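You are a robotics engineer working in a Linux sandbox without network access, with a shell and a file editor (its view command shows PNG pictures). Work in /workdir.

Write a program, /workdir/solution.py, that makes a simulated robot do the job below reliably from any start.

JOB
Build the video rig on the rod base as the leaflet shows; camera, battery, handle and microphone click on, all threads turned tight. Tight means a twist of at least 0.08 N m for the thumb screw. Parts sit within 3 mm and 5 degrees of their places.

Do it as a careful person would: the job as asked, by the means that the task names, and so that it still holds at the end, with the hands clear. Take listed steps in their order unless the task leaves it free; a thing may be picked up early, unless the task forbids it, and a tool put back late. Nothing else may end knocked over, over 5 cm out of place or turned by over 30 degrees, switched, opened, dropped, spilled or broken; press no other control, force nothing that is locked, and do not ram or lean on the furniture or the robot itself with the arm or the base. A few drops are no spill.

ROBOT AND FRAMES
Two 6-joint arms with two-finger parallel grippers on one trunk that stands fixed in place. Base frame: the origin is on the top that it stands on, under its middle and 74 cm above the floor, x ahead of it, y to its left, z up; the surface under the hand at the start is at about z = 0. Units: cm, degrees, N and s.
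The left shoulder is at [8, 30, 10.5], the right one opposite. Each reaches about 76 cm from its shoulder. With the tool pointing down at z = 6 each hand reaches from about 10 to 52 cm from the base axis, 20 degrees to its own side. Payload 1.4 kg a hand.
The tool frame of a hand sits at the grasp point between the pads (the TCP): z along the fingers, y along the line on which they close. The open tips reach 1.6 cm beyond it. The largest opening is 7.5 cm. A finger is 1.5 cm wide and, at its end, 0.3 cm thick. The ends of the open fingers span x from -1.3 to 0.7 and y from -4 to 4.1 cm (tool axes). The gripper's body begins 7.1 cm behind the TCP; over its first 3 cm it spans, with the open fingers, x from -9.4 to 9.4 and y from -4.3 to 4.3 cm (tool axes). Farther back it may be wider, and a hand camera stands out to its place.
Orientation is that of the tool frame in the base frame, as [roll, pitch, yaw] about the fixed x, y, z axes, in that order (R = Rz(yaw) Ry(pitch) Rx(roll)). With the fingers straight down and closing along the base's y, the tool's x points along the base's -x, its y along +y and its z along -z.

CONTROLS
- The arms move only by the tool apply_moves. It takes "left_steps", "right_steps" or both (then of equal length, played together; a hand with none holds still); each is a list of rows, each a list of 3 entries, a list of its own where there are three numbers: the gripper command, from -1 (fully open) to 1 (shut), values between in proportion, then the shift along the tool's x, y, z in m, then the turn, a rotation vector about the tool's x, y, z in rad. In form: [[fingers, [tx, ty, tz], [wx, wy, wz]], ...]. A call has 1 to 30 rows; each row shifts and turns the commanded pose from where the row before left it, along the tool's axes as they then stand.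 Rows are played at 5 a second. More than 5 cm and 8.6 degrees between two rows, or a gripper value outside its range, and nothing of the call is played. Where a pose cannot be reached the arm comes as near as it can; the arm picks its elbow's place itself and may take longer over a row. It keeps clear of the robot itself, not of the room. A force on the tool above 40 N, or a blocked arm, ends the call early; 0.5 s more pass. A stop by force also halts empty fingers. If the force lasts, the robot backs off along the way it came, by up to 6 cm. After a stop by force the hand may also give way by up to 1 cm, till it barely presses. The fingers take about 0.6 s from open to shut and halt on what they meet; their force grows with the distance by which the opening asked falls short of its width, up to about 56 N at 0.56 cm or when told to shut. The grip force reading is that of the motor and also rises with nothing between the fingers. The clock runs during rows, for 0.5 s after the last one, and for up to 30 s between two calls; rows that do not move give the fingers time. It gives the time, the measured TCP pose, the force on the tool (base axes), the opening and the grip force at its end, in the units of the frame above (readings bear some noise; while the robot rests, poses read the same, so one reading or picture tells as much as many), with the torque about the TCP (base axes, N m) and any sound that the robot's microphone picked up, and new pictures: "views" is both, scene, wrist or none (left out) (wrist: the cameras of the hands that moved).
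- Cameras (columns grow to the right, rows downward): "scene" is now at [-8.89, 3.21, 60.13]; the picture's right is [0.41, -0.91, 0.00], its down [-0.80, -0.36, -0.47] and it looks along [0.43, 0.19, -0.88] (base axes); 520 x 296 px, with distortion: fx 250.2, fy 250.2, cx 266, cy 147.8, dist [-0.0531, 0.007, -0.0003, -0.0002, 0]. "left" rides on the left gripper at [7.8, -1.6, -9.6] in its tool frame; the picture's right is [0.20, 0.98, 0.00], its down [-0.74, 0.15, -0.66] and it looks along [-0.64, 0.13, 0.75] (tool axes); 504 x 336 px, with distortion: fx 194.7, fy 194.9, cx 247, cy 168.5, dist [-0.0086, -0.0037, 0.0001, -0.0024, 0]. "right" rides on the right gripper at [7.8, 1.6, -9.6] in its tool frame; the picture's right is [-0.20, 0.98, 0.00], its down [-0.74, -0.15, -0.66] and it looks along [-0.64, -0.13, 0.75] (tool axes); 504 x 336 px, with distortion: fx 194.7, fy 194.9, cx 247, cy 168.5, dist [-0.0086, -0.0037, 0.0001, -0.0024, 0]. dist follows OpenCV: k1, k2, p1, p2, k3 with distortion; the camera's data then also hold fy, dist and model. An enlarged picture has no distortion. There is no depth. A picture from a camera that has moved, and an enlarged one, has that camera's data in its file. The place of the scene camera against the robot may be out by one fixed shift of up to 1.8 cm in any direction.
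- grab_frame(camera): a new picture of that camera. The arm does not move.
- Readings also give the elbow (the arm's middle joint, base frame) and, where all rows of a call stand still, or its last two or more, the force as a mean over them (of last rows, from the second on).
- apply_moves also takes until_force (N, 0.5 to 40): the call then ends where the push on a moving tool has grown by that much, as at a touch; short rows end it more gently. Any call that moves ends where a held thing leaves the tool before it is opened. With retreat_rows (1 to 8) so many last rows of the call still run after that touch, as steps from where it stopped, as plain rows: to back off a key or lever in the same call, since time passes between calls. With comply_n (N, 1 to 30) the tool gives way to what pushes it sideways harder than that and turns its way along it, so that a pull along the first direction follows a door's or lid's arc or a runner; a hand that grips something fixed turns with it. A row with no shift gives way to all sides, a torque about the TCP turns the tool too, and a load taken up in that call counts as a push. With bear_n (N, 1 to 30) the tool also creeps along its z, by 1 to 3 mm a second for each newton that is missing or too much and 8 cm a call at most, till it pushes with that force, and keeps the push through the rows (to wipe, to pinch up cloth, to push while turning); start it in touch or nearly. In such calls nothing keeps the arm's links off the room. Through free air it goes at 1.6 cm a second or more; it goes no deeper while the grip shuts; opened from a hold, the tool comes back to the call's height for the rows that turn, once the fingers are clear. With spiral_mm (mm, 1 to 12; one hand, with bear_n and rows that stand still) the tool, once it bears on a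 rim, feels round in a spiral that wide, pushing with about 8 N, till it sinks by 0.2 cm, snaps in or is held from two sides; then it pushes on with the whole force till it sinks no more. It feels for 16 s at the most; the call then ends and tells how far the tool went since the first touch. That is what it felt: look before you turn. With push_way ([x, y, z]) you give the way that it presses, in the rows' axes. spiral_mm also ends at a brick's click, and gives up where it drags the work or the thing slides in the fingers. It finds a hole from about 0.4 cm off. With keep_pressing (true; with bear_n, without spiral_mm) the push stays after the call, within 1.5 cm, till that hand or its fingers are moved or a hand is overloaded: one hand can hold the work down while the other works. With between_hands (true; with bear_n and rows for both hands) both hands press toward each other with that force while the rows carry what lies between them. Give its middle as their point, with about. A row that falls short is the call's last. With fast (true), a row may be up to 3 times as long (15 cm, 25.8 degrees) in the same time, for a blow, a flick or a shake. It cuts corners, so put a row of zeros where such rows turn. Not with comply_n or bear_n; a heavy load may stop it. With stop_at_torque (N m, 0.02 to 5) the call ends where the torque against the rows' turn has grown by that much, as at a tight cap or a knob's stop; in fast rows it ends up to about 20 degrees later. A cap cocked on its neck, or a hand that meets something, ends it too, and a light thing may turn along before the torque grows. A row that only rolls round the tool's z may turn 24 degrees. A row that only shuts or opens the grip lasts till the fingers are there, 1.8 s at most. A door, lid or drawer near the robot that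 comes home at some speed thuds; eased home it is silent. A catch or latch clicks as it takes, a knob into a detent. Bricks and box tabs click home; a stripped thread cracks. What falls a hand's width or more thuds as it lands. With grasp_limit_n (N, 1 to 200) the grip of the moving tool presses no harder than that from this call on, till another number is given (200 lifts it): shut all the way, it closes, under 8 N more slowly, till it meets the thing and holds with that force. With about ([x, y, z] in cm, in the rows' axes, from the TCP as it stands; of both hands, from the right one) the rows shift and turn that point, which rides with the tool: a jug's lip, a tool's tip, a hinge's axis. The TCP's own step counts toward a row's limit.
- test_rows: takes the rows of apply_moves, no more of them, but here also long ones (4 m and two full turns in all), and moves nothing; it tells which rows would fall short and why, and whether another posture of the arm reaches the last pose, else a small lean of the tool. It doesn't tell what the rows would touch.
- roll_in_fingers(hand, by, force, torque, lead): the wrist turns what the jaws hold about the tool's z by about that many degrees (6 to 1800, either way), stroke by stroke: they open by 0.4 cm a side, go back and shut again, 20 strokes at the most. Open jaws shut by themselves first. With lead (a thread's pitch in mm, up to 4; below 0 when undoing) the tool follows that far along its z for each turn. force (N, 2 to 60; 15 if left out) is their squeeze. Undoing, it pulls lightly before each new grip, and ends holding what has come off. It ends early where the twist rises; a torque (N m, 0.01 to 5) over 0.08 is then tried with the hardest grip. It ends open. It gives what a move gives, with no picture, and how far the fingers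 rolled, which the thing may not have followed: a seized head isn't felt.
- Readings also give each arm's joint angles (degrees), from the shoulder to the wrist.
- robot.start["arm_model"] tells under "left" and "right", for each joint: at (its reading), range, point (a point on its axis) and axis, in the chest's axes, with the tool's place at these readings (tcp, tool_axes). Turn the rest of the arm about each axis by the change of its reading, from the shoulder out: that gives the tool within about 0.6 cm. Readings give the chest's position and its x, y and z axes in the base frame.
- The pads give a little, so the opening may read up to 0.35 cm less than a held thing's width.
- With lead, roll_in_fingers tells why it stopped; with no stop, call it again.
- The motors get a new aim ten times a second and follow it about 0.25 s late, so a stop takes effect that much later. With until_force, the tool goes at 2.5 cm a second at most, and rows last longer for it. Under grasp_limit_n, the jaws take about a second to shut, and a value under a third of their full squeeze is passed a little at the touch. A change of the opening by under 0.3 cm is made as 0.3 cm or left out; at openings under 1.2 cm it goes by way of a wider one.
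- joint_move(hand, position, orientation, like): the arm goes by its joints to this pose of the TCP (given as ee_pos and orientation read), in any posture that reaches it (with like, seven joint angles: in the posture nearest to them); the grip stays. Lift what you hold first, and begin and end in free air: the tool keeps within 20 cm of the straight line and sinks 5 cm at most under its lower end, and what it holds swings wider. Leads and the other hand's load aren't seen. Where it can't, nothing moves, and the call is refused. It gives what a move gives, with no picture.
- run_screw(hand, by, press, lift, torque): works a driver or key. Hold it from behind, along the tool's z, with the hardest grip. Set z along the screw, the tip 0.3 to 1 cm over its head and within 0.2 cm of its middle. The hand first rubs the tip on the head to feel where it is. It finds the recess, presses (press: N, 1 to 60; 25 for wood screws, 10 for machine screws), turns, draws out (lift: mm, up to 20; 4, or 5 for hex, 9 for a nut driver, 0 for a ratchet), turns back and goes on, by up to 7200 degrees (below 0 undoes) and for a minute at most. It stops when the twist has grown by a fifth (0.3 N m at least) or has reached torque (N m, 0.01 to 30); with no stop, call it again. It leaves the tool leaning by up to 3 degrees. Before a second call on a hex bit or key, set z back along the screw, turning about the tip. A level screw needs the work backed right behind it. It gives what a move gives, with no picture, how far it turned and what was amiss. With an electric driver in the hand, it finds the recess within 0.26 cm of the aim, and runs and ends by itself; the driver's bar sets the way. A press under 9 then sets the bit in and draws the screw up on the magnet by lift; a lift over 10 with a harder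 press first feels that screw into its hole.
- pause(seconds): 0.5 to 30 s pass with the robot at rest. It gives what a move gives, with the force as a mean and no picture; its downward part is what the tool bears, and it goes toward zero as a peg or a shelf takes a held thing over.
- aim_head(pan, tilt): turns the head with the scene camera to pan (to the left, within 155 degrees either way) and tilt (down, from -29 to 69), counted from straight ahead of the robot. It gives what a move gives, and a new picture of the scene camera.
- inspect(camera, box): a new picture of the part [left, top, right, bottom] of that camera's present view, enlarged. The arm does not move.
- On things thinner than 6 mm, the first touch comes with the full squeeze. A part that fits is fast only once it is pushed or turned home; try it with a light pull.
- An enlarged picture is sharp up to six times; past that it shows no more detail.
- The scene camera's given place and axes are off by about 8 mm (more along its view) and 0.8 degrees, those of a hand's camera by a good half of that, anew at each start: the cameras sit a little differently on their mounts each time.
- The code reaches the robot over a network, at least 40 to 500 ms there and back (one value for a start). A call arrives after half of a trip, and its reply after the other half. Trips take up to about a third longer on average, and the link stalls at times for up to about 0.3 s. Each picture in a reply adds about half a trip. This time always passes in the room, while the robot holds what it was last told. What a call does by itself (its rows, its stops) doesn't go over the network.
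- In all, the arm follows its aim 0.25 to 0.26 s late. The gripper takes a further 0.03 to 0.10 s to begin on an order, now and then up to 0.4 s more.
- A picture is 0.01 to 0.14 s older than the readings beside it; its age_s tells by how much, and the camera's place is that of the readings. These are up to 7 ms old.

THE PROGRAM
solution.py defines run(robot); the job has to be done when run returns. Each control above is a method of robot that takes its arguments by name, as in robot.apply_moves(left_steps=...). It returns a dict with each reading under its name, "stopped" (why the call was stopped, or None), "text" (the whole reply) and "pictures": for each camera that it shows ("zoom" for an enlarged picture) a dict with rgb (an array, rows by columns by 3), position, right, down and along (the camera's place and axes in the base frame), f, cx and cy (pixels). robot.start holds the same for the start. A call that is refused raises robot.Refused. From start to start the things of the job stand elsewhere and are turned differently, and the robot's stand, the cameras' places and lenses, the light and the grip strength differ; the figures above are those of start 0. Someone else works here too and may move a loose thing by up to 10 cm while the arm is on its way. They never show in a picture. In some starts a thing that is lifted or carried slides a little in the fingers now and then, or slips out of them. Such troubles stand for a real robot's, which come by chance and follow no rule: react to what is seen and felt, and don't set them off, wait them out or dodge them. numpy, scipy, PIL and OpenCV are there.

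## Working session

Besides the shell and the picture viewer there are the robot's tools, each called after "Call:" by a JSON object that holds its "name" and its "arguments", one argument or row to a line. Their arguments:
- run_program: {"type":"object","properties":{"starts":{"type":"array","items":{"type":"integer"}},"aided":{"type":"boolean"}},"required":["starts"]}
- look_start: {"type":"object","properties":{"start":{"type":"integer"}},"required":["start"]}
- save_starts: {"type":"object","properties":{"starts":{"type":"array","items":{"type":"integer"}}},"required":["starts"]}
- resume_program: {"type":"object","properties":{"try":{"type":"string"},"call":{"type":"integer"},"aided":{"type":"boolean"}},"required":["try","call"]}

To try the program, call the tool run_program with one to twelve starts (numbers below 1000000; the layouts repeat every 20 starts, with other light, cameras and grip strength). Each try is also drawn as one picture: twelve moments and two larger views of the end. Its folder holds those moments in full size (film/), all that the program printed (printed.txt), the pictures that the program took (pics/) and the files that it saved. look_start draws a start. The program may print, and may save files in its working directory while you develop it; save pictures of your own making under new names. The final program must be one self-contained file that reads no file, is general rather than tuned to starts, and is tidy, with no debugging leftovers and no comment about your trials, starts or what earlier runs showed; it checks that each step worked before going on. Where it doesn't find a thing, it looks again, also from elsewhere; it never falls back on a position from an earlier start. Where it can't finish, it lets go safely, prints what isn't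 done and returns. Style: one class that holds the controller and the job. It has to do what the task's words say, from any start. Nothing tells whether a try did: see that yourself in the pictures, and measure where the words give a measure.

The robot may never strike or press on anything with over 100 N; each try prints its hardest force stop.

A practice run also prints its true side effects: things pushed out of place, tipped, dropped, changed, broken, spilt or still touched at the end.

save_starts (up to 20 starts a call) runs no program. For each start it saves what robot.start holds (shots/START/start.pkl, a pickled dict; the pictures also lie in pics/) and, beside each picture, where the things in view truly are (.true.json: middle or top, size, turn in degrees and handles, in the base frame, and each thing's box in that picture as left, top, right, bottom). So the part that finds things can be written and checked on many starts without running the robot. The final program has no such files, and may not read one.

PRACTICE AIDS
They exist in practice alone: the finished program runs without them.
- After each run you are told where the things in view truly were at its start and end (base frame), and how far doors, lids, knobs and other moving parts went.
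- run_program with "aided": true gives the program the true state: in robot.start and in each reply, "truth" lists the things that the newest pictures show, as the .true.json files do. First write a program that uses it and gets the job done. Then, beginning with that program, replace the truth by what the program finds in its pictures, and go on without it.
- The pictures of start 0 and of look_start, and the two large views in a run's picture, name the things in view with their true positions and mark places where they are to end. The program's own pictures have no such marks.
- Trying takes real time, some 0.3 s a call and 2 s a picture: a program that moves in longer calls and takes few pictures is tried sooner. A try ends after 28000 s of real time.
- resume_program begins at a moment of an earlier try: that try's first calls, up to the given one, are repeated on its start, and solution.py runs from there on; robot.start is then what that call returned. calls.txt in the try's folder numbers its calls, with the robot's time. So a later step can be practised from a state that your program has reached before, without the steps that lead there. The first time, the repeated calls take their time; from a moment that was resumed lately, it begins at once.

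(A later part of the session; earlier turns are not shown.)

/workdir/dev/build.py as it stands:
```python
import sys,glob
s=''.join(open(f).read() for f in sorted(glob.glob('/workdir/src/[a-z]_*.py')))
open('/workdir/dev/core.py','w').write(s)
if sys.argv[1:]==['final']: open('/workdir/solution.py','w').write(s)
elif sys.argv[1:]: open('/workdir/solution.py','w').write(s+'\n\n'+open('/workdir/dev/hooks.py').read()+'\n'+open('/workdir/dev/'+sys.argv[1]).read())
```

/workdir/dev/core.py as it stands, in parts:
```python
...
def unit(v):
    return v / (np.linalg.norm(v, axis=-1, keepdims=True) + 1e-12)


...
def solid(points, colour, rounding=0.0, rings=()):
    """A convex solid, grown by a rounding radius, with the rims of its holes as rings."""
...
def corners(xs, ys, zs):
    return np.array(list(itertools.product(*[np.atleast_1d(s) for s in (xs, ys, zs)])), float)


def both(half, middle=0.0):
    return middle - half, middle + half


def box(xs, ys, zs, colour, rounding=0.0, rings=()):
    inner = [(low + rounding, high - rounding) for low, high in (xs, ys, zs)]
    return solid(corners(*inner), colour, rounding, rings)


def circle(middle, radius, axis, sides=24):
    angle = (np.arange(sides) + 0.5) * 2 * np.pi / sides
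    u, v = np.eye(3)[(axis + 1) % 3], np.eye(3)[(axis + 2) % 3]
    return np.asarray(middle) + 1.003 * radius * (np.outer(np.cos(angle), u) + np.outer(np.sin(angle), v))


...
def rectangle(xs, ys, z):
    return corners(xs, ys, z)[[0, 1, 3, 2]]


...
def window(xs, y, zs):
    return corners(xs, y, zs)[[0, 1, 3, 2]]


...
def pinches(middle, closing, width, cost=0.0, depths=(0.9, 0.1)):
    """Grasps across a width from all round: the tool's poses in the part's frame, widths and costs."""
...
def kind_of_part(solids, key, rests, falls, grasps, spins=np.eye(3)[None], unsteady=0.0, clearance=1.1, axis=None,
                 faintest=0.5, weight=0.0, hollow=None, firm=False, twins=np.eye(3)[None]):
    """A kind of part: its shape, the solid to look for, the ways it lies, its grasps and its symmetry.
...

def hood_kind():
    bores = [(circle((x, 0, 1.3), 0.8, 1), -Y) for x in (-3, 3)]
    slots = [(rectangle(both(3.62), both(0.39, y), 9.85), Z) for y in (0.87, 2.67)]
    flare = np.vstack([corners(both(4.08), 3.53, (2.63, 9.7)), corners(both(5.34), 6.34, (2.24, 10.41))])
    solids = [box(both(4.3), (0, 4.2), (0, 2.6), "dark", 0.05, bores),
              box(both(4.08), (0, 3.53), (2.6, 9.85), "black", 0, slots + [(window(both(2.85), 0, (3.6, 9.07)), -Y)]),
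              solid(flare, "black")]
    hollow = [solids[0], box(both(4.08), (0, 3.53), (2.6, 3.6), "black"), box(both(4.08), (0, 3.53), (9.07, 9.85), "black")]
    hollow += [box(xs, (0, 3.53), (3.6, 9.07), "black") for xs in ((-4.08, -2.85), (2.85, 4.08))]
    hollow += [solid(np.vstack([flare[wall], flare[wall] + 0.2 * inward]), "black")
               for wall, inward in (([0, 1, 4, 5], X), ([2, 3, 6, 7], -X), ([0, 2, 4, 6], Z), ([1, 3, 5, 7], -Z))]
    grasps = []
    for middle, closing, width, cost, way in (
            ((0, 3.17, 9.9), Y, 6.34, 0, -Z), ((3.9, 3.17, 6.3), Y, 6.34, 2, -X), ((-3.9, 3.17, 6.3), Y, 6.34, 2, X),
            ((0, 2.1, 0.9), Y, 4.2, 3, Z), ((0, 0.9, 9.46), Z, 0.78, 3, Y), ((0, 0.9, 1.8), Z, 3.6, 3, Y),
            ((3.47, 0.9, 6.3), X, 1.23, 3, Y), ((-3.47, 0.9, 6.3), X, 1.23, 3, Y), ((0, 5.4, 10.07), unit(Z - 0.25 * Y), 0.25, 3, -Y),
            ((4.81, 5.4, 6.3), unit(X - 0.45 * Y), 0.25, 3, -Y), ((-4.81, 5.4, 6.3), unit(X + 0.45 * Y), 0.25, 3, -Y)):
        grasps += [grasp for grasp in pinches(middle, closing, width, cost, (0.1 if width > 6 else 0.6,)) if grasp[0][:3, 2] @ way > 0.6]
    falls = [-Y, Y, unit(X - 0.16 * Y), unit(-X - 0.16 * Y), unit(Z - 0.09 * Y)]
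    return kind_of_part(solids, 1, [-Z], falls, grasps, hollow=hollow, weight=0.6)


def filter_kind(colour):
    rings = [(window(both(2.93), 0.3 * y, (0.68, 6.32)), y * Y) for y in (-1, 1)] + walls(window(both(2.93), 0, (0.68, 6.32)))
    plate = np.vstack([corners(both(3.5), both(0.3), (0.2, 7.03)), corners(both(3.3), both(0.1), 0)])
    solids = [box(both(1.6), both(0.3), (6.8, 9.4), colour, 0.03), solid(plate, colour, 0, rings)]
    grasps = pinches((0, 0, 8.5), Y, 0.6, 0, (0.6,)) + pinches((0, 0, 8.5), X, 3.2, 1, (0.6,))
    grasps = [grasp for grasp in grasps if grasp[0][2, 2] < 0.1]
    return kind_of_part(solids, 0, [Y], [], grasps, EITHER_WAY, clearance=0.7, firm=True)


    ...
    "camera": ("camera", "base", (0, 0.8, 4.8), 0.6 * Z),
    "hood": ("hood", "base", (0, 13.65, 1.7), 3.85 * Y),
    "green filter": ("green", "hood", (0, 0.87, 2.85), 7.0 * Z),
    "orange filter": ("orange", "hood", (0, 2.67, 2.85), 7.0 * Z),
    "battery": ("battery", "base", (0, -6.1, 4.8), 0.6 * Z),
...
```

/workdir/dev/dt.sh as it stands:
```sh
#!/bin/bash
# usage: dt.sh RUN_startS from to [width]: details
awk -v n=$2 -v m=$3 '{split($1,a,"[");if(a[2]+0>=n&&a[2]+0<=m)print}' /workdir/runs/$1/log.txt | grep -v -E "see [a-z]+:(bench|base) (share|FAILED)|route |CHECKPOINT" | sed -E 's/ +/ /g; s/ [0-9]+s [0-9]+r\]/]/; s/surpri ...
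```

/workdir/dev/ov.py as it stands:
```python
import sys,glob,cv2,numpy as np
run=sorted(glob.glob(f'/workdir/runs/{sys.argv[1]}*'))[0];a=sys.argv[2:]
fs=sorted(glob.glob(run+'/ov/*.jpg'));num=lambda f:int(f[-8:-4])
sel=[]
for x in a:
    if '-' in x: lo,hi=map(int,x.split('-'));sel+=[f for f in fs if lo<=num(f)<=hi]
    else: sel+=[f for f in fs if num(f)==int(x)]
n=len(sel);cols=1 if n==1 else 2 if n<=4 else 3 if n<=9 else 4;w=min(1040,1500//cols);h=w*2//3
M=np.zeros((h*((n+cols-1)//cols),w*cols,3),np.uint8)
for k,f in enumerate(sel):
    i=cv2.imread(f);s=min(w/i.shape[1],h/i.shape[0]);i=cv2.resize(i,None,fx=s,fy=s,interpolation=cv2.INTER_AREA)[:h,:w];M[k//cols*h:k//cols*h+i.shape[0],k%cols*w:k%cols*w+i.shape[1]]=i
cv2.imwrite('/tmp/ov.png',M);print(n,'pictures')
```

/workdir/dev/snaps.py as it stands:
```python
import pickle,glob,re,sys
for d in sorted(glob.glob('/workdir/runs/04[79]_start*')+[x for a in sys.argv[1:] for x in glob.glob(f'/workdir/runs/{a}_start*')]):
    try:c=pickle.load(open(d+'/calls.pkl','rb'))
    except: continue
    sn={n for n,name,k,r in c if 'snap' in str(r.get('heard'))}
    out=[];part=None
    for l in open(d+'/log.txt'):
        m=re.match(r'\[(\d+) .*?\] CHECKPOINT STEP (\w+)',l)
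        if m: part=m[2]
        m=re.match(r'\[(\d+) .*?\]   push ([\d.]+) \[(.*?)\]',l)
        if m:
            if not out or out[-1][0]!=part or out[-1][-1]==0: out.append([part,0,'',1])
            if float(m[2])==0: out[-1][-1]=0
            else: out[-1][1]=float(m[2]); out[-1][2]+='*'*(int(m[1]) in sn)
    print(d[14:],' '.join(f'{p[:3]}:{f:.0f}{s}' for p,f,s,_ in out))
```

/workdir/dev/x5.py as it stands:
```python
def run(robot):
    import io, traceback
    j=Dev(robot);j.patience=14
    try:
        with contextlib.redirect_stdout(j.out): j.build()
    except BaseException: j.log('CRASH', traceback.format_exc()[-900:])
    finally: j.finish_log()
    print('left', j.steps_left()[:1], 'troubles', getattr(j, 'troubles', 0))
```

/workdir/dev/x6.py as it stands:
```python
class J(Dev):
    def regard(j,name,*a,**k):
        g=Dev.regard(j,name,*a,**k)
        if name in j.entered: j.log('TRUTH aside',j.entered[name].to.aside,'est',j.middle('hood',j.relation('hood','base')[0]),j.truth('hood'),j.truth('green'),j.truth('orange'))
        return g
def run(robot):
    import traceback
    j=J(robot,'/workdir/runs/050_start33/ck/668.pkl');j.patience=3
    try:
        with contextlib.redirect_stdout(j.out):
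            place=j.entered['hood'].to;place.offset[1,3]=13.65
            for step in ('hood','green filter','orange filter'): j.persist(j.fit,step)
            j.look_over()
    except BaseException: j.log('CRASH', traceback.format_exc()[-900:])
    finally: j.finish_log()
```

```bash
cd /workdir/dev; python3 - <<'EOF'
import re
s=open('../src/c_parts.py').read()
a=s.index('def hood_kind');b=s.index('def filter_kind')
s=s[:a]+'''def hood_kind():
    bores = [(circle((x, 0, 1.32), 0.8, 1), -Y) for x in (-3, 3)]
    slots = [(rectangle(both(3.61), both(0.38, y), 10.04), Z) for y in (0.88, 2.68)]
    flare = np.vstack([corners(both(4.05), 3.55, (2.75, 9.89)), corners(both(5.37), 6.38, (2.45, 10.58))])
    solids = [box(both(4.26), (0, 4.25), (0, 2.64), "dark", 0.05, bores),
              box(both(4.06), (0, 3.55), (2.64, 10.04), "black", 0, slots + [(window(both(2.84), 0, (3.72, 9.29)), -Y)]),
              solid(flare, "black")]
    hollow = [solids[0], box(both(4.06), (0, 3.55), (2.64, 3.72), "black"), box(both(4.06), (0, 3.55), (9.29, 10.04), "black")]
    hollow += [box(xs, (0, 3.55), (3.72, 9.29), "black") for xs in ((-4.06, -2.84), (2.84, 4.06))]
    hollow += [solid(np.vstack([flare[wall], flare[wall] + 0.2 * inward]), "black")
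               for wall, inward in (([0, 1, 4, 5], X), ([2, 3, 6, 7], -X), ([0, 2, 4, 6], Z), ([1, 3, 5, 7], -Z))]
    grasps = []
    for middle, closing, width, cost, way in (
            ((0, 3.19, 10.08), Y, 6.38, 0, -Z), ((3.9, 3.19, 6.5), Y, 6.38, 2, -X), ((-3.9, 3.19, 6.5), Y, 6.38, 2, X),
            ((0, 2.12, 0.9), Y, 4.25, 3, Z), ((0, 0.9, 9.665), Z, 0.75, 3, Y), ((0, 0.9, 1.86), Z, 3.72, 3, Y),
            ((3.45, 0.9, 6.5), X, 1.22, 3, Y), ((-3.45, 0.9, 6.5), X, 1.22, 3, Y), ((0, 5.44, 10.25), unit(Z - 0.245 * Y), 0.25, 3, -Y),
            ((4.83, 5.44, 6.5), unit(X - 0.466 * Y), 0.25, 3, -Y), ((-4.83, 5.44, 6.5), unit(X + 0.466 * Y), 0.25, 3, -Y)):
        grasps += [grasp for grasp in pinches(middle, closing, width, cost, (0.1 if width > 6 else 0.6,)) if grasp[0][:3, 2] @ way > 0.6]
    falls = [-Y, Y, unit(X - 0.17 * Y), unit(-X - 0.17 * Y), unit(Z - 0.085 * Y)]
    return kind_of_part(solids, 1, [-Z], falls, grasps, hollow=hollow, weight=0.6)


'''+s[b:]
s=s.replace('(0, 13.65, 1.7)','(0, 13.63, 1.56)').replace('(0, 0.87, 2.85)','(0, 0.88, 3.02)').replace('(0, 2.67, 2.85)','(0, 2.68, 3.02)')
import shutil;shutil.copy('core.py','/tmp/core_old.py')
open('../src/c_parts.py','w').write(s)
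EOF
python3 build.py x6.py; python3 - <<'EOF'
import numpy as np
for f in ('/tmp/core_old.py','/workdir/dev/core.py'):
    g={};exec(open(f).read(),g);k=g['hood_kind']()
    from collections import Counter
    print(len(k.grasps),sorted(Counter(zip(k.widths.round(2).tolist(),k.costs.round(1).tolist())).items()))
EOF
ls ../runs/050_start33/ck | sort -n | tr '\n' ' ' | cut -c1-10; grep -n "STEP hood\|PICK hood\|PUT hood\|DONE hood" ../runs/050_start33/log.txt
```

```text
244 [((0.25, 3.3), 56), ((0.78, 3.3), 16), ((0.78, 4.8), 2), ((1.23, 3.3), 28), ((1.23, 4.8), 4), ((1.23, 6.3), 2), ((3.6, 3.3), 16), ((3.6, 4.8), 2), ((4.2, 3.3), 28), ((6.34, 0.0), 30), ((6.34, 2.0), 60)]
246 [((0.25, 3.3), 56), ((0.75, 3.3), 16), ((0.75, 4.8), 2), ((1.22, 3.3), 28), ((1.22, 4.8), 4), ((1.22, 6.3), 4), ((3.72, 3.3), 16), ((3.72, 4.8), 2), ((4.25, 3.3), 28), ((6.38, 0.0), 30), ((6.38, 2.0), 60)]
52.pkl 53.
889:[635 1658s 2065r] CHECKPOINT STEP hood
897:[639 1672s 2074r] PICK hood left w 6.34 grasp [-0.04  3.17  9.99] [ 0.38  0.   -0.92]
915:[652 1697s 2093r] PUT hood left hood [-0.07 13.67  1.7  -0.    0.    0.  ]
964:[678 1737s 2159r] DONE hood hood error 0.54 [([30.1, 18.9, 6.8], -90.0, 1)]
```

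```bash
cd /workdir/dev; python3 build.py x5.py; timeout 500 python3 blind.py 049_start1 470 see 2>&1 | tail -5
```

```text
see left [] 0
```

Call:
{"name": "run_program", "arguments": {
  "starts": [21,23,32,35,36,37,39,46,47,53,58,60],
  "aided": true
}}

```text
start 21: the program ran to its end; ended at 2577 s after 1069 calls; force stops 0; side effects: none; picture: runs/056_start21/film.png
truly, at the start (base frame, cm): rig rod middle [28.8, 34.5, 1.5], turned 21.0 degrees; rig rod middle [48.0, 36.4, 1.5], turned -78.0 degrees; lens support middle [24.9, 24.2, 2.8], turned 157.0 degrees; matte box hood middle [29.3, 51.0, 6.1], turned 143.0 degrees; orange filter slide middle [43.0, 27.8, 5.8], turned -90.0 degrees; green filter slide middle [43.0, 22.2, 5.8], turned -90.0 degrees; thumb screw middle [50.2, -0.8, 1.8], turned -68.0 degrees; thumb screw middle [50.4, 21.0, 1.8], turned -175.0 degrees; box camera middle [22.2, -15.5, 3.6], turned 165.0 degrees; block battery middle [47.5, -20.7, 2.8], turned -71.0 degrees; top handle middle [37.0, -13.0, 3.8], turned -90.0 degrees; rig microphone middle [41.7, 2.2, 2.0], turned 0.0 degrees; white lead middle [42.0, -33.0, 0.3]; green lead middle [42.0, -36.5, 0.3]; yellow lead middle [42.0, -40.0, 0.3]; video rig work board middle [35.5, 13.5, 1.5], turned -90.0 degrees
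truly, at the end (base frame, cm): rig rod middle [27.0, 17.5, 2.9], turned 89.0 degrees; lens support middle [30.0, 18.4, 3.6], turned 90.0 degrees; matte box hood middle [30.1, 23.9, 6.8], turned -90.0 degrees; orange filter slide middle [30.2, 23.4, 9.3], turned -91.0 degrees; green filter slide middle [30.2, 21.7, 9.3], turned -90.0 degrees; thumb screw middle [33.0, 14.4, 5.2], turned -90.0 degrees; thumb screw middle [27.0, 14.4, 5.2], turned -174.0 degrees; box camera middle [30.0, 11.7, 8.1], turned -90.0 degrees; block battery middle [30.0, 0.9, 8.0], turned -90.0 degrees; top handle middle [30.0, 7.8, 14.4], turned -90.0 degrees; rig microphone middle [30.0, 7.2, 19.1], turned -90.0 degrees
left [] troubles 1

start 23: the program ran to its end; ended at 903 s after 324 calls; force stops 0; side effects: none; picture: runs/056_start23/film.png
truly, at the start (base frame, cm): rig rod middle [21.8, 20.7, 1.5], turned 101.0 degrees; rig rod middle [47.3, 27.5, 1.5], turned 5.0 degrees; lens support middle [31.9, 8.6, 2.8], turned 10.0 degrees; matte box hood middle [23.4, 38.4, 6.1], turned -102.0 degrees; orange filter slide middle [43.0, 12.8, 5.8], turned -90.0 degrees; green filter slide middle [43.0, 7.2, 5.8], turned -90.0 degrees; thumb screw middle [46.4, 19.4, 1.8], turned -55.0 degrees; thumb screw middle [51.1, -5.5, 1.3], turned -3.0 degrees; box camera middle [21.6, -31.7, 3.6], turned 103.0 degrees; block battery middle [43.8, -32.0, 2.8], turned -136.0 degrees; top handle middle [45.5, -40.9, 2.1], turned -160.0 degrees; rig microphone middle [41.9, -18.4, 2.2], turned 28.0 degrees; blue lead middle [42.0, 46.0, 0.3]; white lead middle [42.0, -48.0, 0.3]; red lead middle [42.0, 50.0, 0.3]; green lead middle [42.0, -51.5, 0.3]
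truly, at the end (base frame, cm): rig rod middle [34.4, 8.3, 1.6], turned 91.0 degrees; rig rod middle [47.3, 27.5, 1.5], turned 5.0 degrees; lens support middle [46.0, 35.4, 2.8], turned 120.0 degrees; matte box hood middle [23.4, 38.4, 6.1], turned -102.0 degrees; orange filter slide middle [43.0, 12.8, 5.8], turned -90.0 degrees; green filter slide middle [43.0, 7.2, 5.8], turned -90.0 degrees; thumb screw middle [46.4, 19.4, 1.8], turned -55.0 degrees; thumb screw middle [51.1, -5.6, 1.3], turned -10.0 degrees; box camera middle [21.6, -31.7, 3.6], turned 103.0 degrees; block battery middle [43.8, -32.0, 2.8], turned -132.0 degrees; top handle middle [45.5, -40.9, 2.1], turned -160.0 degrees; rig microphone middle [41.9, -18.4, 2.2], turned 28.0 degrees
left ['far rod'] troubles 9

start 32: the program ran to its end; ended at 2739 s after 1170 calls; force stops 0; side effects: none; picture: runs/056_start32/film.png
truly, at the start (base frame, cm): rig rod middle [21.5, 34.7, 1.5], turned -161.0 degrees; rig rod middle [41.1, 36.9, 1.5], turned 96.0 degrees; lens support middle [20.9, 48.3, 2.8], turned 108.0 degrees; matte box hood middle [24.6, 20.9, 6.1], turned -10.0 degrees; orange filter slide middle [43.0, 22.8, 5.8], turned -90.0 degrees; green filter slide middle [43.0, 17.2, 5.8], turned -90.0 degrees; thumb screw middle [39.5, -8.4, 1.8], turned -128.0 degrees; thumb screw middle [42.3, -1.0, 1.8], turned -88.0 degrees; box camera middle [17.6, -25.1, 3.3], turned 76.0 degrees; block battery middle [52.1, -18.5, 2.6], turned 0.0 degrees; top handle middle [36.4, -21.2, 2.1], turned 136.0 degrees; rig microphone middle [48.0, -5.6, 2.3], turned -105.0 degrees; white lead middle [42.0, -38.0, 0.3]; green lead middle [42.0, -41.5, 0.3]; yellow lead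 middle [42.0, -45.0, 0.3]; white plug middle [25.0, -38.0, 0.6], turned -90.0 degrees
truly, at the end (base frame, cm): rig rod middle [27.0, 12.4, 2.9], turned 89.0 degrees; lens support middle [30.0, 13.3, 3.6], turned 90.0 degrees; matte box hood middle [30.1, 18.8, 6.8], turned -89.0 degrees; orange filter slide middle [30.2, 18.3, 9.3], turned -89.0 degrees; green filter slide middle [30.2, 16.5, 9.3], turned -89.0 degrees; thumb screw middle [27.0, 9.3, 5.2], turned -112.0 degrees; box camera middle [30.0, 6.6, 8.1], turned -90.0 degrees; block battery middle [30.0, -4.2, 8.0], turned -90.0 degrees; top handle middle [30.0, 2.7, 14.4], turned -89.0 degrees; rig microphone middle [30.0, 2.1, 19.1], turned -90.0 degrees
left [] troubles 2

start 35: the program ran to its end; ended at 2871 s after 1089 calls; force stops 0; side effects: none; picture: runs/056_start35/film.png
truly, at the start (base frame, cm): rig rod middle [25.8, 12.2, 1.5], turned 157.0 degrees; rig rod middle [43.8, 34.3, 1.5], turned -14.0 degrees; lens support middle [27.5, 30.4, 2.8], turned -85.0 degrees; matte box hood middle [31.7, 44.0, 6.1], turned -72.0 degrees; orange filter slide middle [43.0, 17.8, 5.8], turned -90.0 degrees; green filter slide middle [43.0, 12.2, 5.8], turned -90.0 degrees; thumb screw middle [42.0, 22.2, 1.8], turned 157.0 degrees; thumb screw middle [46.2, -4.5, 1.8], turned -163.0 degrees; box camera middle [24.6, -31.6, 3.6], turned -128.0 degrees; block battery middle [46.4, -32.9, 2.8], turned -168.0 degrees; top handle middle [40.1, -23.8, 2.1], turned -13.0 degrees; rig microphone middle [50.0, -10.3, 2.0], turned 90.0 degrees; white lead middle [42.0, -43.0, 0.3]; green lead middle [42.0, -46.5, 0.3]; yellow lead middle [42.0, -50.0, 0.3]; blue lead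 middle [42.0, 51.0, 0.3]
truly, at the end (base frame, cm): rig rod middle [33.1, 7.5, 2.9], turned 89.0 degrees; rig rod middle [27.1, 7.5, 2.9], turned -91.0 degrees; lens support middle [30.1, 8.3, 3.6], turned -90.0 degrees; matte box hood middle [30.1, 13.9, 6.8], turned -90.0 degrees; orange filter slide middle [30.1, 13.4, 9.3], turned -90.0 degrees; green filter slide middle [30.2, 11.7, 9.3], turned -90.0 degrees; thumb screw middle [27.0, 4.4, 5.2], turned 124.0 degrees; box camera middle [30.0, 1.7, 8.1], turned -90.0 degrees; block battery middle [30.0, -9.1, 8.0], turned -90.0 degrees; top handle middle [30.0, -2.2, 14.4], turned -90.0 degrees; rig microphone middle [30.0, -2.8, 19.1], turned -90.0 degrees
left [] troubles 0

start 36: the program ran to its end; ended at 2590 s after 1071 calls; force stops 0; side effects: none; picture: runs/056_start36/film.png
truly, at the start (base frame, cm): rig rod middle [27.3, 27.1, 1.5], turned -146.0 degrees; rig rod middle [42.6, 34.9, 1.6], turned 38.0 degrees; matte box hood middle [24.0, 53.5, 6.1], turned -133.0 degrees; orange filter slide middle [43.0, 27.8, 5.8], turned -90.0 degrees; green filter slide middle [43.0, 22.2, 5.8], turned -90.0 degrees; thumb screw middle [46.3, 4.3, 1.8], turned -163.0 degrees; thumb screw middle [50.1, 15.5, 1.8], turned -164.0 degrees; box camera middle [26.9, -22.2, 3.6], turned -120.0 degrees; block battery middle [37.4, -26.3, 2.8], turned -100.0 degrees; top handle middle [44.7, -18.0, 2.1], turned 96.0 degrees; rig microphone middle [43.0, -5.7, 2.3], turned -77.0 degrees; white lead middle [42.0, -33.0, 0.3]; green lead middle [42.0, -36.5, 0.3]; yellow lead middle [42.0, -40.0, 0.3]; video rig work board middle [35.5, 13.5, 1.5], turned -90.0 degrees; white plug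 middle [25.0, -33.0, 0.6], turned -90.0 degrees
truly, at the end (base frame, cm): rig rod middle [33.0, 17.5, 2.9], turned -91.0 degrees; rig rod middle [27.0, 17.5, 2.9], turned 90.0 degrees; lens support middle [30.0, 18.4, 3.6], turned -90.0 degrees; matte box hood middle [30.1, 23.8, 6.8], turned -90.0 degrees; orange filter slide middle [30.1, 23.4, 9.3], turned -90.0 degrees; green filter slide middle [30.1, 21.5, 9.3], turned -90.0 degrees; thumb screw middle [27.0, 14.4, 5.2], turned 94.0 degrees; box camera middle [30.0, 11.7, 8.1], turned -90.0 degrees; block battery middle [30.0, 0.9, 8.0], turned -90.0 degrees; top handle middle [30.0, 7.8, 14.4], turned -90.0 degrees; rig microphone middle [30.0, 7.2, 19.1], turned -89.0 degrees
left [] troubles 0

start 37: the program ran to its end; ended at 2662 s after 1232 calls; force stops 0; side effects: none; picture: runs/056_start37/film.png
truly, at the start (base frame, cm): rig rod middle [28.6, 24.8, 1.6], turned -35.0 degrees; rig rod middle [44.7, 26.9, 1.5], turned -72.0 degrees; lens support middle [29.2, 18.1, 2.8], turned 154.0 degrees; matte box hood middle [25.5, 38.4, 6.1], turned -90.0 degrees; orange filter slide middle [43.0, 17.8, 5.8], turned -90.0 degrees; green filter slide middle [43.0, 12.2, 5.8], turned -90.0 degrees; thumb screw middle [47.9, -14.3, 2.0], turned -19.0 degrees; thumb screw middle [45.7, 7.0, 1.8], turned 120.0 degrees; box camera middle [21.7, -28.7, 3.6], turned -146.0 degrees; block battery middle [47.6, -33.5, 2.8], turned -107.0 degrees; top handle middle [51.1, -22.9, 2.0], turned -90.0 degrees; rig microphone middle [48.6, -2.4, 2.0], turned 85.0 degrees; white lead middle [42.0, -43.0, 0.3]; green lead middle [42.0, -46.5, 0.3]; white plug middle [25.0, -43.0,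 0.6], turned -90.0 degrees; yellow lead middle [42.0, -50.0, 0.3]
truly, at the end (base frame, cm): rig rod middle [27.1, 7.5, 2.9], turned 89.0 degrees; rig rod middle [33.1, 7.5, 2.9], turned 89.0 degrees; lens support middle [30.0, 8.4, 3.6], turned -90.0 degrees; matte box hood middle [30.2, 13.9, 6.8], turned -90.0 degrees; orange filter slide middle [30.2, 13.4, 9.3], turned -90.0 degrees; green filter slide middle [30.2, 11.6, 9.3], turned -90.0 degrees; thumb screw middle [27.0, 4.4, 5.2], turned -87.0 degrees; box camera middle [30.0, 1.7, 8.1], turned -90.0 degrees; block battery middle [30.0, -9.1, 8.0], turned -90.0 degrees; top handle middle [30.0, -2.2, 14.4], turned -90.0 degrees; rig microphone middle [30.0, -2.8, 19.1], turned -89.0 degrees
left [] troubles 1

start 39: the program ran to its end; ended at 2318 s after 956 calls; force stops 0; side effects: none; picture: runs/056_start39/film.png
truly, at the start (base frame, cm): rig rod middle [28.4, 41.3, 1.5], turned -90.0 degrees; rig rod middle [46.4, 44.6, 1.5], turned -29.0 degrees; lens support middle [25.1, 21.3, 2.8], turned 79.0 degrees; matte box hood middle [19.5, 41.9, 6.1], turned -36.0 degrees; orange filter slide middle [43.0, 22.8, 5.8], turned -90.0 degrees; green filter slide middle [43.0, 17.2, 5.8], turned -90.0 degrees; thumb screw middle [49.9, 8.5, 1.8], turned -86.0 degrees; thumb screw middle [39.5, 12.2, 1.8], turned -128.0 degrees; box camera middle [22.0, -21.7, 3.6], turned 114.0 degrees; block battery middle [37.0, -29.0, 4.6], turned -90.0 degrees; top handle middle [46.6, -29.0, 2.1], turned 66.0 degrees; rig microphone middle [41.0, -11.7, 2.0], turned -129.0 degrees; white lead middle [42.0, -38.0, 0.3]; green lead middle [42.0, -41.5, 0.3]; yellow lead middle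 [42.0, -45.0, 0.3]; white plug middle [25.0, -38.0, 0.6], turned -90.0 degrees
truly, at the end (base frame, cm): rig rod middle [27.0, 12.5, 2.9], turned 89.0 degrees; lens support middle [30.1, 13.4, 3.6], turned 90.0 degrees; matte box hood middle [30.1, 18.9, 6.8], turned -90.0 degrees; orange filter slide middle [30.2, 18.3, 9.3], turned -90.0 degrees; green filter slide middle [30.2, 16.6, 9.3], turned -90.0 degrees; thumb screw middle [27.0, 9.4, 5.2], turned 37.0 degrees; box camera middle [30.0, 6.7, 8.1], turned -90.0 degrees; block battery middle [30.0, -4.1, 8.0], turned -90.0 degrees; top handle middle [30.0, 2.8, 14.4], turned -90.0 degrees; rig microphone middle [30.0, 2.2, 19.1], turned -89.0 degrees
left [] troubles 1

start 46: the program ran to its end; ended at 3083 s after 1168 calls; force stops 0; side effects: none; picture: runs/056_start46/film.png
truly, at the start (base frame, cm): rig rod middle [23.3, 22.7, 1.5], turned 120.0 degrees; rig rod middle [47.6, 29.7, 1.5], turned -21.0 degrees; lens support middle [23.4, 9.5, 2.8], turned 28.0 degrees; matte box hood middle [22.0, 37.2, 6.1], turned -47.0 degrees; orange filter slide middle [43.0, 12.8, 5.8], turned -90.0 degrees; green filter slide middle [43.0, 7.2, 5.8], turned -90.0 degrees; thumb screw middle [40.0, 3.0, 1.8], turned -103.0 degrees; thumb screw middle [48.2, -22.5, 1.8], turned -135.0 degrees; box camera middle [22.3, -32.9, 3.6], turned -22.0 degrees; block battery middle [46.1, -32.4, 2.8], turned 167.0 degrees; top handle middle [37.2, -26.9, 2.1], turned -119.0 degrees; rig microphone middle [43.4, -15.0, 2.0], turned 14.0 degrees; blue lead middle [42.0, 46.0, 0.3]; white lead middle [42.0, -48.0, 0.3]; red lead middle [42.0, 50.0, 0.3]; blue plug middle [25.0, 46.0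, 0.6], turned -90.0 degrees
truly, at the end (base frame, cm): rig rod middle [33.0, 2.5, 2.9], turned 90.0 degrees; rig rod middle [27.0, 2.5, 2.9], turned -90.0 degrees; lens support middle [30.1, 3.4, 3.6], turned 90.0 degrees; matte box hood middle [30.0, 8.9, 6.8], turned -89.0 degrees; orange filter slide middle [30.1, 8.5, 9.3], turned -89.0 degrees; green filter slide middle [30.1, 6.7, 9.3], turned -89.0 degrees; thumb screw middle [27.0, -0.6, 5.2], turned -25.0 degrees; box camera middle [30.0, -3.3, 8.1], turned -90.0 degrees; block battery middle [30.0, -14.1, 8.0], turned 90.0 degrees; top handle middle [30.0, -7.2, 14.4], turned -90.0 degrees; rig microphone middle [30.0, -7.8, 19.1], turned -89.0 degrees
left [] troubles 0

start 47: the program ran to its end; ended at 3298 s after 1251 calls; force stops 0; side effects: none; picture: runs/056_start47/film.png
truly, at the start (base frame, cm): rig rod middle [23.1, 26.0, 1.5], turned 24.0 degrees; rig rod middle [46.3, 15.4, 1.5], turned -62.0 degrees; lens support middle [28.1, 4.6, 2.8], turned -113.0 degrees; matte box hood middle [22.1, 12.5, 6.1], turned 101.0 degrees; orange filter slide middle [43.0, 2.8, 5.8], turned -90.0 degrees; green filter slide middle [43.0, -2.8, 5.8], turned -90.0 degrees; thumb screw middle [55.5, -1.6, 0.9], turned -178.0 degrees; thumb screw middle [50.1, -14.5, 1.8], turned -100.0 degrees; box camera middle [17.9, -43.2, 3.1], turned 144.0 degrees; block battery middle [44.8, -53.2, 2.8], turned -91.0 degrees; top handle middle [41.0, -41.9, 2.1], turned 38.0 degrees; rig microphone middle [45.3, -32.1, 2.3], turned -23.0 degrees; blue lead middle [42.0, 36.0, 0.3]; red lead middle [42.0, 40.0, 0.3]; rod base middle [30.0, -18.0, 2.8], turned -90.0 degrees; blue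 plug middle [25.0, 36.0, 0.6], turned -90.0 degrees
truly, at the end (base frame, cm): rig rod middle [27.0, -7.5, 2.9], turned -90.0 degrees; rig rod middle [33.0, -7.5, 2.9], turned -90.0 degrees; lens support middle [30.0, -6.8, 3.6], turned -89.0 degrees; matte box hood middle [30.0, -1.1, 6.8], turned -90.0 degrees; orange filter slide middle [30.1, -1.7, 9.3], turned -90.0 degrees; green filter slide middle [30.1, -3.4, 9.3], turned -90.0 degrees; thumb screw middle [27.0, -10.6, 5.2], turned -170.0 degrees; thumb screw middle [33.0, -10.6, 5.2], turned 126.0 degrees; box camera middle [30.0, -13.3, 8.1], turned -90.0 degrees; block battery middle [30.0, -24.1, 8.0], turned -90.0 degrees; top handle middle [30.0, -17.2, 14.4], turned -90.0 degrees; rig microphone middle [30.0, -17.8, 19.1], turned -90.0 degrees
left [] troubles 0

start 53: the program ran to its end; ended at 3244 s after 1369 calls; force stops 0; side effects: none; picture: runs/056_start53/film.png
truly, at the start (base frame, cm): rig rod middle [33.6, 40.0, 2.3], turned -90.0 degrees; rig rod middle [44.3, 46.9, 1.5], turned 180.0 degrees; lens support middle [28.5, 21.7, 2.8], turned -125.0 degrees; matte box hood middle [22.0, 43.1, 6.1], turned -104.0 degrees; orange filter slide middle [43.0, 22.8, 5.8], turned -90.0 degrees; green filter slide middle [43.0, 17.2, 5.8], turned -90.0 degrees; thumb screw middle [44.0, 0.8, 1.7], turned -87.0 degrees; thumb screw middle [36.0, 23.3, 1.8], turned 151.0 degrees; box camera middle [22.9, -20.6, 3.6], turned 175.0 degrees; block battery middle [45.1, -24.7, 2.8], turned -167.0 degrees; top handle middle [36.3, -33.9, 1.9], turned -12.0 degrees; rig microphone middle [45.5, -12.6, 2.3], turned -29.0 degrees; white lead middle [42.0, -38.0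, 0.3]; green lead middle [42.0, -41.5, 0.3]; yellow lead middle [42.0, -45.0, 0.3]; white plug middle [25.0, -38.0, 0.6], turned -90.0 degrees
truly, at the end (base frame, cm): rig rod middle [27.0, 12.5, 2.9], turned 90.0 degrees; lens support middle [30.0, 13.4, 3.6], turned -90.0 degrees; matte box hood middle [30.1, 18.8, 6.8], turned -90.0 degrees; orange filter slide middle [30.1, 18.3, 9.3], turned -90.0 degrees; green filter slide middle [30.1, 16.5, 9.3], turned -90.0 degrees; thumb screw middle [27.0, 9.4, 5.2], turned 48.0 degrees; box camera middle [30.0, 6.7, 8.1], turned -90.0 degrees; block battery middle [30.0, -4.1, 8.0], turned -90.0 degrees; top handle middle [30.0, 2.8, 14.4], turned -89.0 degrees; rig microphone middle [30.0, 2.2, 19.1], turned -89.0 degrees
left [] troubles 3

start 58: the program ran to its end; ended at 3993 s after 1807 calls; force stops 0; side effects: none; picture: runs/056_start58/film.png
truly, at the start (base frame, cm): rig rod middle [27.2, 28.0, 1.5], turned -135.0 degrees; rig rod middle [40.3, 11.9, 1.5], turned 50.0 degrees; lens support middle [29.4, 1.0, 2.8], turned 140.0 degrees; matte box hood middle [21.0, 13.5, 6.1], turned -166.0 degrees; orange filter slide middle [43.0, 2.8, 5.8], turned -90.0 degrees; green filter slide middle [43.0, -2.8, 5.8], turned -90.0 degrees; thumb screw middle [40.1, -10.7, 1.8], turned -62.0 degrees; thumb screw middle [49.8, -10.2, 1.8], turned -109.0 degrees; box camera middle [22.5, -45.3, 3.6], turned -58.0 degrees; block battery middle [38.7, -49.0, 2.8], turned 176.0 degrees; top handle middle [45.1, -41.3, 2.1], turned -169.0 degrees; rig microphone middle [49.3, -31.7, 2.0], turned 2.0 degrees; blue lead middle [42.0, 36.0, 0.3]; red lead middle [42.0, 40.0, 0.3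]; rod base middle [30.0, -18.0, 2.8], turned -90.0 degrees; blue plug middle [25.0, 36.0, 0.6], turned -90.0 degrees
truly, at the end (base frame, cm): rig rod middle [27.1, -7.6, 2.9], turned 89.0 degrees; lens support middle [30.1, -6.8, 3.6], turned 90.0 degrees; matte box hood middle [30.1, -1.2, 6.8], turned -90.0 degrees; orange filter slide middle [30.2, -1.7, 9.3], turned -90.0 degrees; green filter slide middle [30.1, -3.4, 9.3], turned -90.0 degrees; thumb screw middle [33.0, -10.7, 5.2], turned 92.0 degrees; thumb screw middle [27.0, -10.7, 5.2], turned 109.0 degrees; box camera middle [30.0, -13.4, 8.1], turned -90.0 degrees; block battery middle [30.0, -24.2, 8.0], turned -90.0 degrees; top handle middle [30.0, -17.3, 14.4], turned -90.0 degrees; rig microphone middle [30.0, -17.9, 19.1], turned -88.0 degrees
truly, parts that move: door lever turns from 0 (shut) to 40 (open) degrees: -0 at the start, -0 to -0 on the way, -0 at the end
left [] troubles 7

start 60: the program ran to its end; ended at 2609 s after 1080 calls; force stops 0; side effects: none; picture: runs/056_start60/film.png
truly, at the start (base frame, cm): rig rod middle [22.4, 24.1, 1.5], turned 30.0 degrees; rig rod middle [43.2, 45.0, 1.5], turned 75.0 degrees; matte box hood middle [17.1, 50.2, 6.1], turned 13.0 degrees; orange filter slide middle [38.0, 27.8, 5.8], turned -90.0 degrees; green filter slide middle [38.0, 22.2, 5.8], turned -90.0 degrees; thumb screw middle [35.2, 31.6, 1.8], turned 60.0 degrees; thumb screw middle [45.5, 19.2, 1.7], turned 169.0 degrees; box camera middle [12.5, -15.3, 3.1], turned 138.0 degrees; block battery middle [36.7, -24.6, 2.8], turned -144.0 degrees; top handle middle [44.6, -15.3, 2.1], turned -174.0 degrees; rig microphone middle [36.7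, -4.6, 2.0], turned 79.0 degrees; white lead middle [37.0, -33.0, 0.3]; green lead middle [37.0, -36.5, 0.3]; yellow lead middle [37.0, -40.0, 0.3]; white plug middle [54.0, -33.0, 0.6], turned -90.0 degrees; green plug middle [54.3, -36.4, 0.6], turned -90.0 degrees
truly, at the end (base frame, cm): rig rod middle [28.0, 17.5, 2.9], turned -91.0 degrees; rig rod middle [22.0, 17.5, 2.9], turned -91.0 degrees; lens support middle [25.0, 18.3, 3.6], turned 90.0 degrees; matte box hood middle [25.1, 23.9, 6.8], turned -90.0 degrees; orange filter slide middle [25.2, 23.5, 9.3], turned -90.0 degrees; green filter slide middle [25.2, 21.6, 9.3], turned -90.0 degrees; thumb screw middle [22.0, 14.4, 5.2], turned 99.0 degrees; thumb screw middle [28.0, 14.4, 5.2], turned 50.0 degrees; box camera middle [25.0, 11.7, 8.1], turned -90.0 degrees; block battery middle [25.0, 0.9, 8.0], turned -90.0 degrees; top handle middle [25.0, 7.8, 14.4], turned -89.0 degrees; rig microphone middle [25.0, 7.2, 19.1], turned -90.0 degrees; red plug middle [20.0, 65.0, 0.6], turned -90.0 degrees
left [] troubles 0
```

```bash
cd /workdir/dev; for s in 21 23 32 37 39 53 58; do echo "== $s"; grep "TROUBLE\|CRASH" ../runs/056_start$s/log.txt | cut -c1-210; done; python3 snaps.py 056 | grep 056; python3 fin.py 056
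```

```text
== 21
[59 203s 351r] TROUBLE  the rod 2 is not where it was ['fit', 'fit', 'fetch', 'bring', 'pick', 'pick', 'seize']
== 23
[113 309s 496r] TROUBLE  a move was stopped: stopped in row 5 (left hand): the held thing left the tool; the commanded pose is now the measured one ['fit', 'fit', 'fetch', 'bring', 'put', 'put', 'enter', '<gene
[129 343s 521r] TROUBLE  the rod 1 is not where it was ['fit', 'fit', 'adjust', 'seize']
[145 377s 548r] TROUBLE  the rod 1 is not where it was ['fit', 'fit', 'adjust', 'seize']
[167 424s 584r] TROUBLE  the fingers did not close on the rod 1 ['fit', 'fit', 'adjust', 'seize']
[198 517s 643r] TROUBLE  the rod 1 is not where it was ['fit', 'fit', 'adjust', 'seize']
[229 611s 704r] TROUBLE  the rod 1 is not where it was ['fit', 'fit', 'adjust', 'seize']
[260 704s 763r] TROUBLE  the rod 1 is not where it was ['fit', 'fit', 'adjust', 'seize']
[291 797s 826r] TROUBLE  the rod 1 is not where it was ['fit', 'fit', 'adjust', 'seize']
[322 891s 891r] TROUBLE  the rod 1 is not where it was ['fit', 'fit', 'adjust', 'seize']
== 32
[243 599s 817r] TROUBLE  the rod 1 did not go in ['fit', 'fit', 'fetch', 'bring', 'put', 'put', 'enter']
[332 801s 1030r] TROUBLE  the thumb screw 2 is not where it was ['fit', 'fit', 'fetch', 'bring', 'hand_over', 'pick', 'pick', 'seize']
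== 37
[438 928s 1178r] TROUBLE  the thumb screw 1 did not come tight ['fit', 'fit', 'fetch', 'bring', 'put', 'put', 'finish', 'screw_in']
== 39
[133 377s 563r] TROUBLE  the rod 2 is not where it was ['fit', 'fit', 'fetch', 'bring', 'pick', 'pick', 'seize']
== 53
[247 635s 874r] TROUBLE  the rod 1 did not go in ['fit', 'fit', 'fetch', 'bring', 'put', 'put', 'enter']
[358 876s 1179r] TROUBLE  the rod 1 did not go in ['fit', 'fit', 'fetch', 'bring', 'put', 'put', 'enter']
[493 1197s 1567r] TROUBLE  the thumb screw 2 is not where it was ['fit', 'fit', 'fetch', 'bring', 'pick', 'pick', 'seize']
== 58
[215 534s 749r] TROUBLE  the rod 2 did not go in ['fit', 'fit', 'fetch', 'bring', 'put', 'put', 'enter']
[331 750s 1014r] TROUBLE  the rod 2 did not go in ['fit', 'fit', 'fetch', 'bring', 'put', 'put', 'enter']
[577 1258s 1655r] TROUBLE  the rod 1 did not go in ['fit', 'fit', 'fetch', 'bring', 'put', 'put', 'enter']
[693 1483s 1933r] TROUBLE  the rod 1 did not go in ['fit', 'fit', 'fetch', 'bring', 'put', 'put', 'enter']
[723 1542s 1999r] TROUBLE  the rod 1 is not where it was ['fit', 'fit', 'fetch', 'bring', 'pick', 'pick', 'seize']
[1296 2914s 3387r] TROUBLE  a move was stopped: stopped in row 19 (left hand): the held thing left the tool; the commanded pose is now the measured one ['fit', 'fit', 'fetch', 'bring', 'put', 'put', 'present', 
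[1327 2963s 3467r] TROUBLE  a move was stopped: stopped in row 6 (left hand): the held thing left the tool; the commanded pose is now the measured one ['fit', 'fit', 'fetch', 'bring', 'put', 'put', 'enter', 'li
[1349 2990s 3505r] TROUBLE IN RECOVER RuntimeError('the hood did not stay where it was put')
056_start21 cam:19* bat:19* han:14* mic:19*
056_start23 
056_start32 cam:24* bat:14* han:14* mic:24*
056_start35 cam:14* bat:14* han:24* mic:24*
056_start36 cam:19* bat:9* han:9* mic:19*
056_start37 cam:19* bat:14* han:19* mic:19*
056_start39 cam:19* bat:19* han:9* mic:19*
056_start46 cam:19* bat:9* han:14* mic:19*
056_start47 cam:24* bat:14* han:19* mic:19*
056_start53 cam:19* bat:19* han:9* mic:19*
056_start58 cam:19* bat:14* han:9* mic:24*
056_start60 cam:19* bat:14* han:19* mic:19*
21 base[30.0, 7.0] -90.0 | filsli [0.2 0.  0. ] | filsli [0.2 0.1 0. ]
32 base[30.0, 1.9] -90.0 | filsli [0.2 0.  0. ] | filsli [0.2 0.  0. ]
35 base[30.0, -3.0] -90.0 | filsli [0.2 0.1 0. ]
36 base[30.0, 7.0] -90.0
37 base[30.0, -3.0] -90.0 | boxhoo [0.2 0.  0. ] | filsli [0.2 0.  0. ] | filsli [0.2 0.  0. ]
39 base[30.0, 2.0] -90.0 | filsli [ 0.2 -0.1  0. ] | filsli [0.2 0.  0. ]
46 base[30.0, -8.0] -90.0
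47 base[30.0, -18.0] -90.0 | lensup [ 0.  -0.2  0. ]
53 base[30.0, 2.0] -90.0
58 base[30.0, -18.1] -90.0 | filsli [0.2 0.  0. ]
60 base[25.0, 7.0] -90.0 | filsli [0.2 0.1 0. ] | filsli [0.2 0.  0. ]
rig rod [ 0.03  0.   -0.1 ] [0.04 0.02 0.  ]
lens support [ 0.04 -0.05  0.  ] [0.05 0.07 0.  ]
matte box hood [ 0.09 -0.02  0.  ] [0.05 0.04 0.  ]
orange filter slide [ 0.15 -0.01  0.  ] [0.05 0.07 0.  ]
green filter slide [0.15 0.02 0.  ] [0.05 0.07 0.  ]
thumb screw [0. 0. 0.] [0. 0. 0.]
box camera [ 0. -0.  0.] [0. 0. 0.]
block battery [0. 0. 0.] [0. 0. 0.]
top handle [ 0. -0.  0.] [0. 0. 0.]
rig microphone [0. 0. 0.] [0. 0. 0.]
```

```bash
cd /workdir/dev; ./dt.sh 056_start23 100 230 190 | grep -v "resync\|settle\|bench\|:base\|route" | head -90; python3 ov.py 056_start23 113-146
```

```text
[101] see left:rod 1 share 0.79 n 96 sur 5.0 moved 0.19cm 1.2deg colour 0.76
[101] see scene:rod 1 share 0.83 n 98 sur 2.7 moved 0.19cm 1.2deg colour 0.83
[101] PLAN rod 1 2.8s 7>l8:0.1
[101] PUT rod 1 left far rod [2.99 10.47 3. -0. 0. 0.]
[105] see left:rod 1 share 0.72 n 95 sur 15.4 moved 0.10cm 1.2deg colour 0.71
[105] see scene:rod 1 share 0.86 n 118 sur 0.9 moved 0.10cm 1.2deg colour 0.67
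[109] see left:rod 1 share 0.80 n 94 sur 14.1 moved 0.03cm 0.1deg colour 0.69
[109] see scene:rod 1 share 0.91 n 121 sur 1.1 moved 0.03cm 0.1deg colour 0.68
[113] play left 14 {} lag [0. 0. 0. 0. 0. 0.] F [0.3, 0.7, 0.0] w 0.0 ['stopped in row 5 (left hand): the held thing left the tool; the commanded pose is now the measured one']
[113] TROUBLE a move was stopped: stopped in row 5 (left hand): the held thing left the tool; the commanded pose is now the measured one ['fit', 'fit', 'fetch', 'bring', 'put', 'put', 'enter
[113] RECOVER False
[114] play left 1 {'grasp_limit_n': 200} lag [0. -0. -0.01 0.01 0. 0.] F [-0.6, -0.1, 1.0] w 0.0 []
[116] play left 1 {} lag [-0.08 -0.02 0.05 -0.05 -0.04 -0.04] F [-0.4, 0.3, 1.0] w 1.0 []
[120] see left:rod 1 FAILED n 130
[120] see scene:rod 1 FAILED n 60
[124] see left:rod 1 share 0.94 n 108 sur 15.2 moved 0.48cm 0.6deg colour 0.64
[124] see scene:rod 1 FAILED n 132
[125] see left:rod 1 share 0.94 n 105 sur 3.2 moved 0.06cm 0.2deg colour 0.62
[125] VERIFY rod 1 True [3.29 15.83 2.93 -0.01 0. 0.01] error 17.95 [([33.0, 8.3, 1.5], 91.0, 0), ([47.3, 27.5, 1.5], 5.0, 0), ([30.0, -8.0, 2.8], -90.0, 0)]
[126] play left 1 {} lag [0.2 -0.21 0.05 -0.01 0.05 -0.15] F [0.3, 0.3, 0.1] w 2.51 []
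[129] see left:rod 1 FAILED n 145
[129] TROUBLE the rod 1 is not where it was ['fit', 'fit', 'adjust', 'seize']
[129] RECOVER True
[131] play left 1 {} lag [-0.1 0. -0.04 -0.02 -0.02 -0.23] F [0.6, -0.8, 0.8] w 3.51 []
[135] see left:rod 1 share 0.77 n 147 sur 12.0 moved 0.21cm 0.3deg colour 0.64
[135] see scene:rod 1 FAILED n 56
[136] see left:rod 1 FAILED n 141
[140] see left:rod 1 share 0.96 n 142 sur 13.5 moved 0.17cm 1.0deg colour 0.67
[140] see scene:rod 1 FAILED n 132
[141] see left:rod 1 share 0.96 n 142 sur 5.4 moved 0.07cm 0.1deg colour 0.67
[141] VERIFY rod 1 True [3.27 15.94 2.79 0.01 0. 0.01] error 18.24 [([33.0, 8.3, 1.5], 91.0, 0), ([47.3, 27.5, 1.5], 5.0, 0), ([30.0, -8.0, 2.8], -90.0, 0)]
[142] play left 1 {} lag [0.22 -0.22 0.05 -0.02 0.05 -0.05] F [0.9, -1.6, 0.3] w 2.51 []
[145] see left:rod 1 FAILED n 146
[145] TROUBLE the rod 1 is not where it was ['fit', 'fit', 'adjust', 'seize']
[145] RECOVER False
[147] play left 1 {} lag [-0.1 0.02 -0.1 0.06 -0.1 -0.13] F [0.2, -0.5, 0.9] w 3.51 []
[151] see left:rod 1 FAILED n 143
[151] see scene:rod 1 FAILED n 54
[155] see left:rod 1 share 0.94 n 142 sur 1.8 moved 0.09cm 0.3deg colour 0.65
[155] see scene:rod 1 FAILED n 139
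[156] see left:rod 1 share 0.96 n 140 sur 1.8 moved 0.05cm 0.1deg colour 0.65
[156] VERIFY rod 1 True [3.33 16. 2.77 0.01 0. 0.02] error 18.48 [([33.0, 8.3, 1.5], 91.0, 0), ([47.3, 27.5, 1.5], 5.0, 0), ([30.0, -8.0, 2.8], -90.0, 0)]
[157] play left 1 {} lag [0.18 -0.25 0.24 -0.21 0.05 -0.15] F [0.3, -0.6, 0.5] w 2.51 []
[160] see left:rod 1 share 0.71 n 142 sur 6.9 moved 0.09cm 0.7deg colour 0.58
[162] see left:rod 1 share 0.70 n 144 sur 8.7 moved 0.16cm 0.2deg colour 0.61
[166] play left 1 {'grasp_limit_n': 200} lag [-0.14 0.26 1.03 -0.27 0.05 -0.12] F [0.7, -1.6, 1.2] w 0.0 []
[167] play left 1 {} lag [-0.15 0.33 1. -0.26 -0. -0.13] F [0.4, -1.1, 1.6] w 2.51 []
[167] TROUBLE the fingers did not close on the rod 1 ['fit', 'fit', 'adjust', 'seize']
[167] RECOVER True
[169] play left 1 {} lag [0.04 -0.01 0.12 -0.23 -0.11 0.] F [-0.6, 0.7, -0.4] w 3.51 []
[173] see left:rod 1 FAILED n 150
[173] see scene:rod 1 share 1.00 n 51 sur 7.0 moved 0.27cm 0.8deg colour 0.61
[174] see left:rod 1 FAILED n 152
[178] see left:rod 1 FAILED n 142
[178] see scene:rod 1 share 1.01 n 130 sur 8.2 moved 0.03cm 0.3deg colour 0.62
[179] see left:rod 1 FAILED n 142
[185] see right:rod 1 FAILED n 136
[185] see scene:rod 1 share 1.00 n 138 sur 9.8 moved 0.06cm 0.3deg colour 0.63
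[186] see right:rod 1 FAILED n 137
[190] see right:rod 1 FAILED n 142
[190] see scene:rod 1 FAILED n 0
[194] see scene:rod 1 share 1.01 n 132 sur 8.5 moved 0.01cm 0.2deg colour 0.62
[194] VERIFY rod 1 True [3.33 15.92 2.89 -0.01 0.01 0.01] error 18.20 [([34.4, 8.3, 1.6], 91.0, 105), ([47.3, 27.5, 1.5], 5.0, 0)]
[195] play left 1 {} lag [0.15 0.18 -0.26 -0.14 -0.25 0.09] F [0.1, -0.3, -0.4] w 2.51 []
[198] see left:rod 1 FAILED n 146
[198] TROUBLE the rod 1 is not where it was ['fit', 'fit', 'adjust', 'seize']
[198] RECOVER False
[200] play left 1 {} lag [-0.12 -0.07 -0.15 -0.14 0.06 0.03] F [-0.9, 0.2, 0.1] w 3.51 []
[204] see left:rod 1 FAILED n 153
[204] see scene:rod 1 share 1.01 n 54 sur 2.9 moved 0.09cm 1.0deg colour 0.62
[205] see left:rod 1 FAILED n 151
[209] see left:rod 1 FAILED n 143
[209] see scene:rod 1 share 1.01 n 130 sur 4.9 moved 0.04cm 0.1deg colour 0.63
[210] see left:rod 1 FAILED n 143
[216] see right:rod 1 FAILED n 137
[216] see scene:rod 1 share 1.01 n 140 sur 6.7 moved 0.07cm 0.6deg colour 0.64
[217] see right:rod 1 FAILED n 137
[221] see right:rod 1 FAILED n 143
[221] see scene:rod 1 FAILED n 0
[225] see scene:rod 1 share 1.01 n 137 sur 5.1 moved 0.02cm 0.1deg colour 0.63
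[225] VERIFY rod 1 True [3.3 15.9 2.97 -0.01 0.01 0.01] error 18.15 [([34.4, 8.3, 1.6], 91.0, 105), ([47.3, 27.5, 1.5], 5.0, 0)]
[226] play left 1 {} lag [0.25 0.17 -0.17 0.07 -0.03 -0.06] F [0.2, 0.2, 0.7] w 2.51 []
[229] see left:rod 1 FAILED n 143
[229] TROUBLE the rod 1 is not where it was ['fit', 'fit', 'adjust', 'seize']
[229] RECOVER True
13 pictures
```

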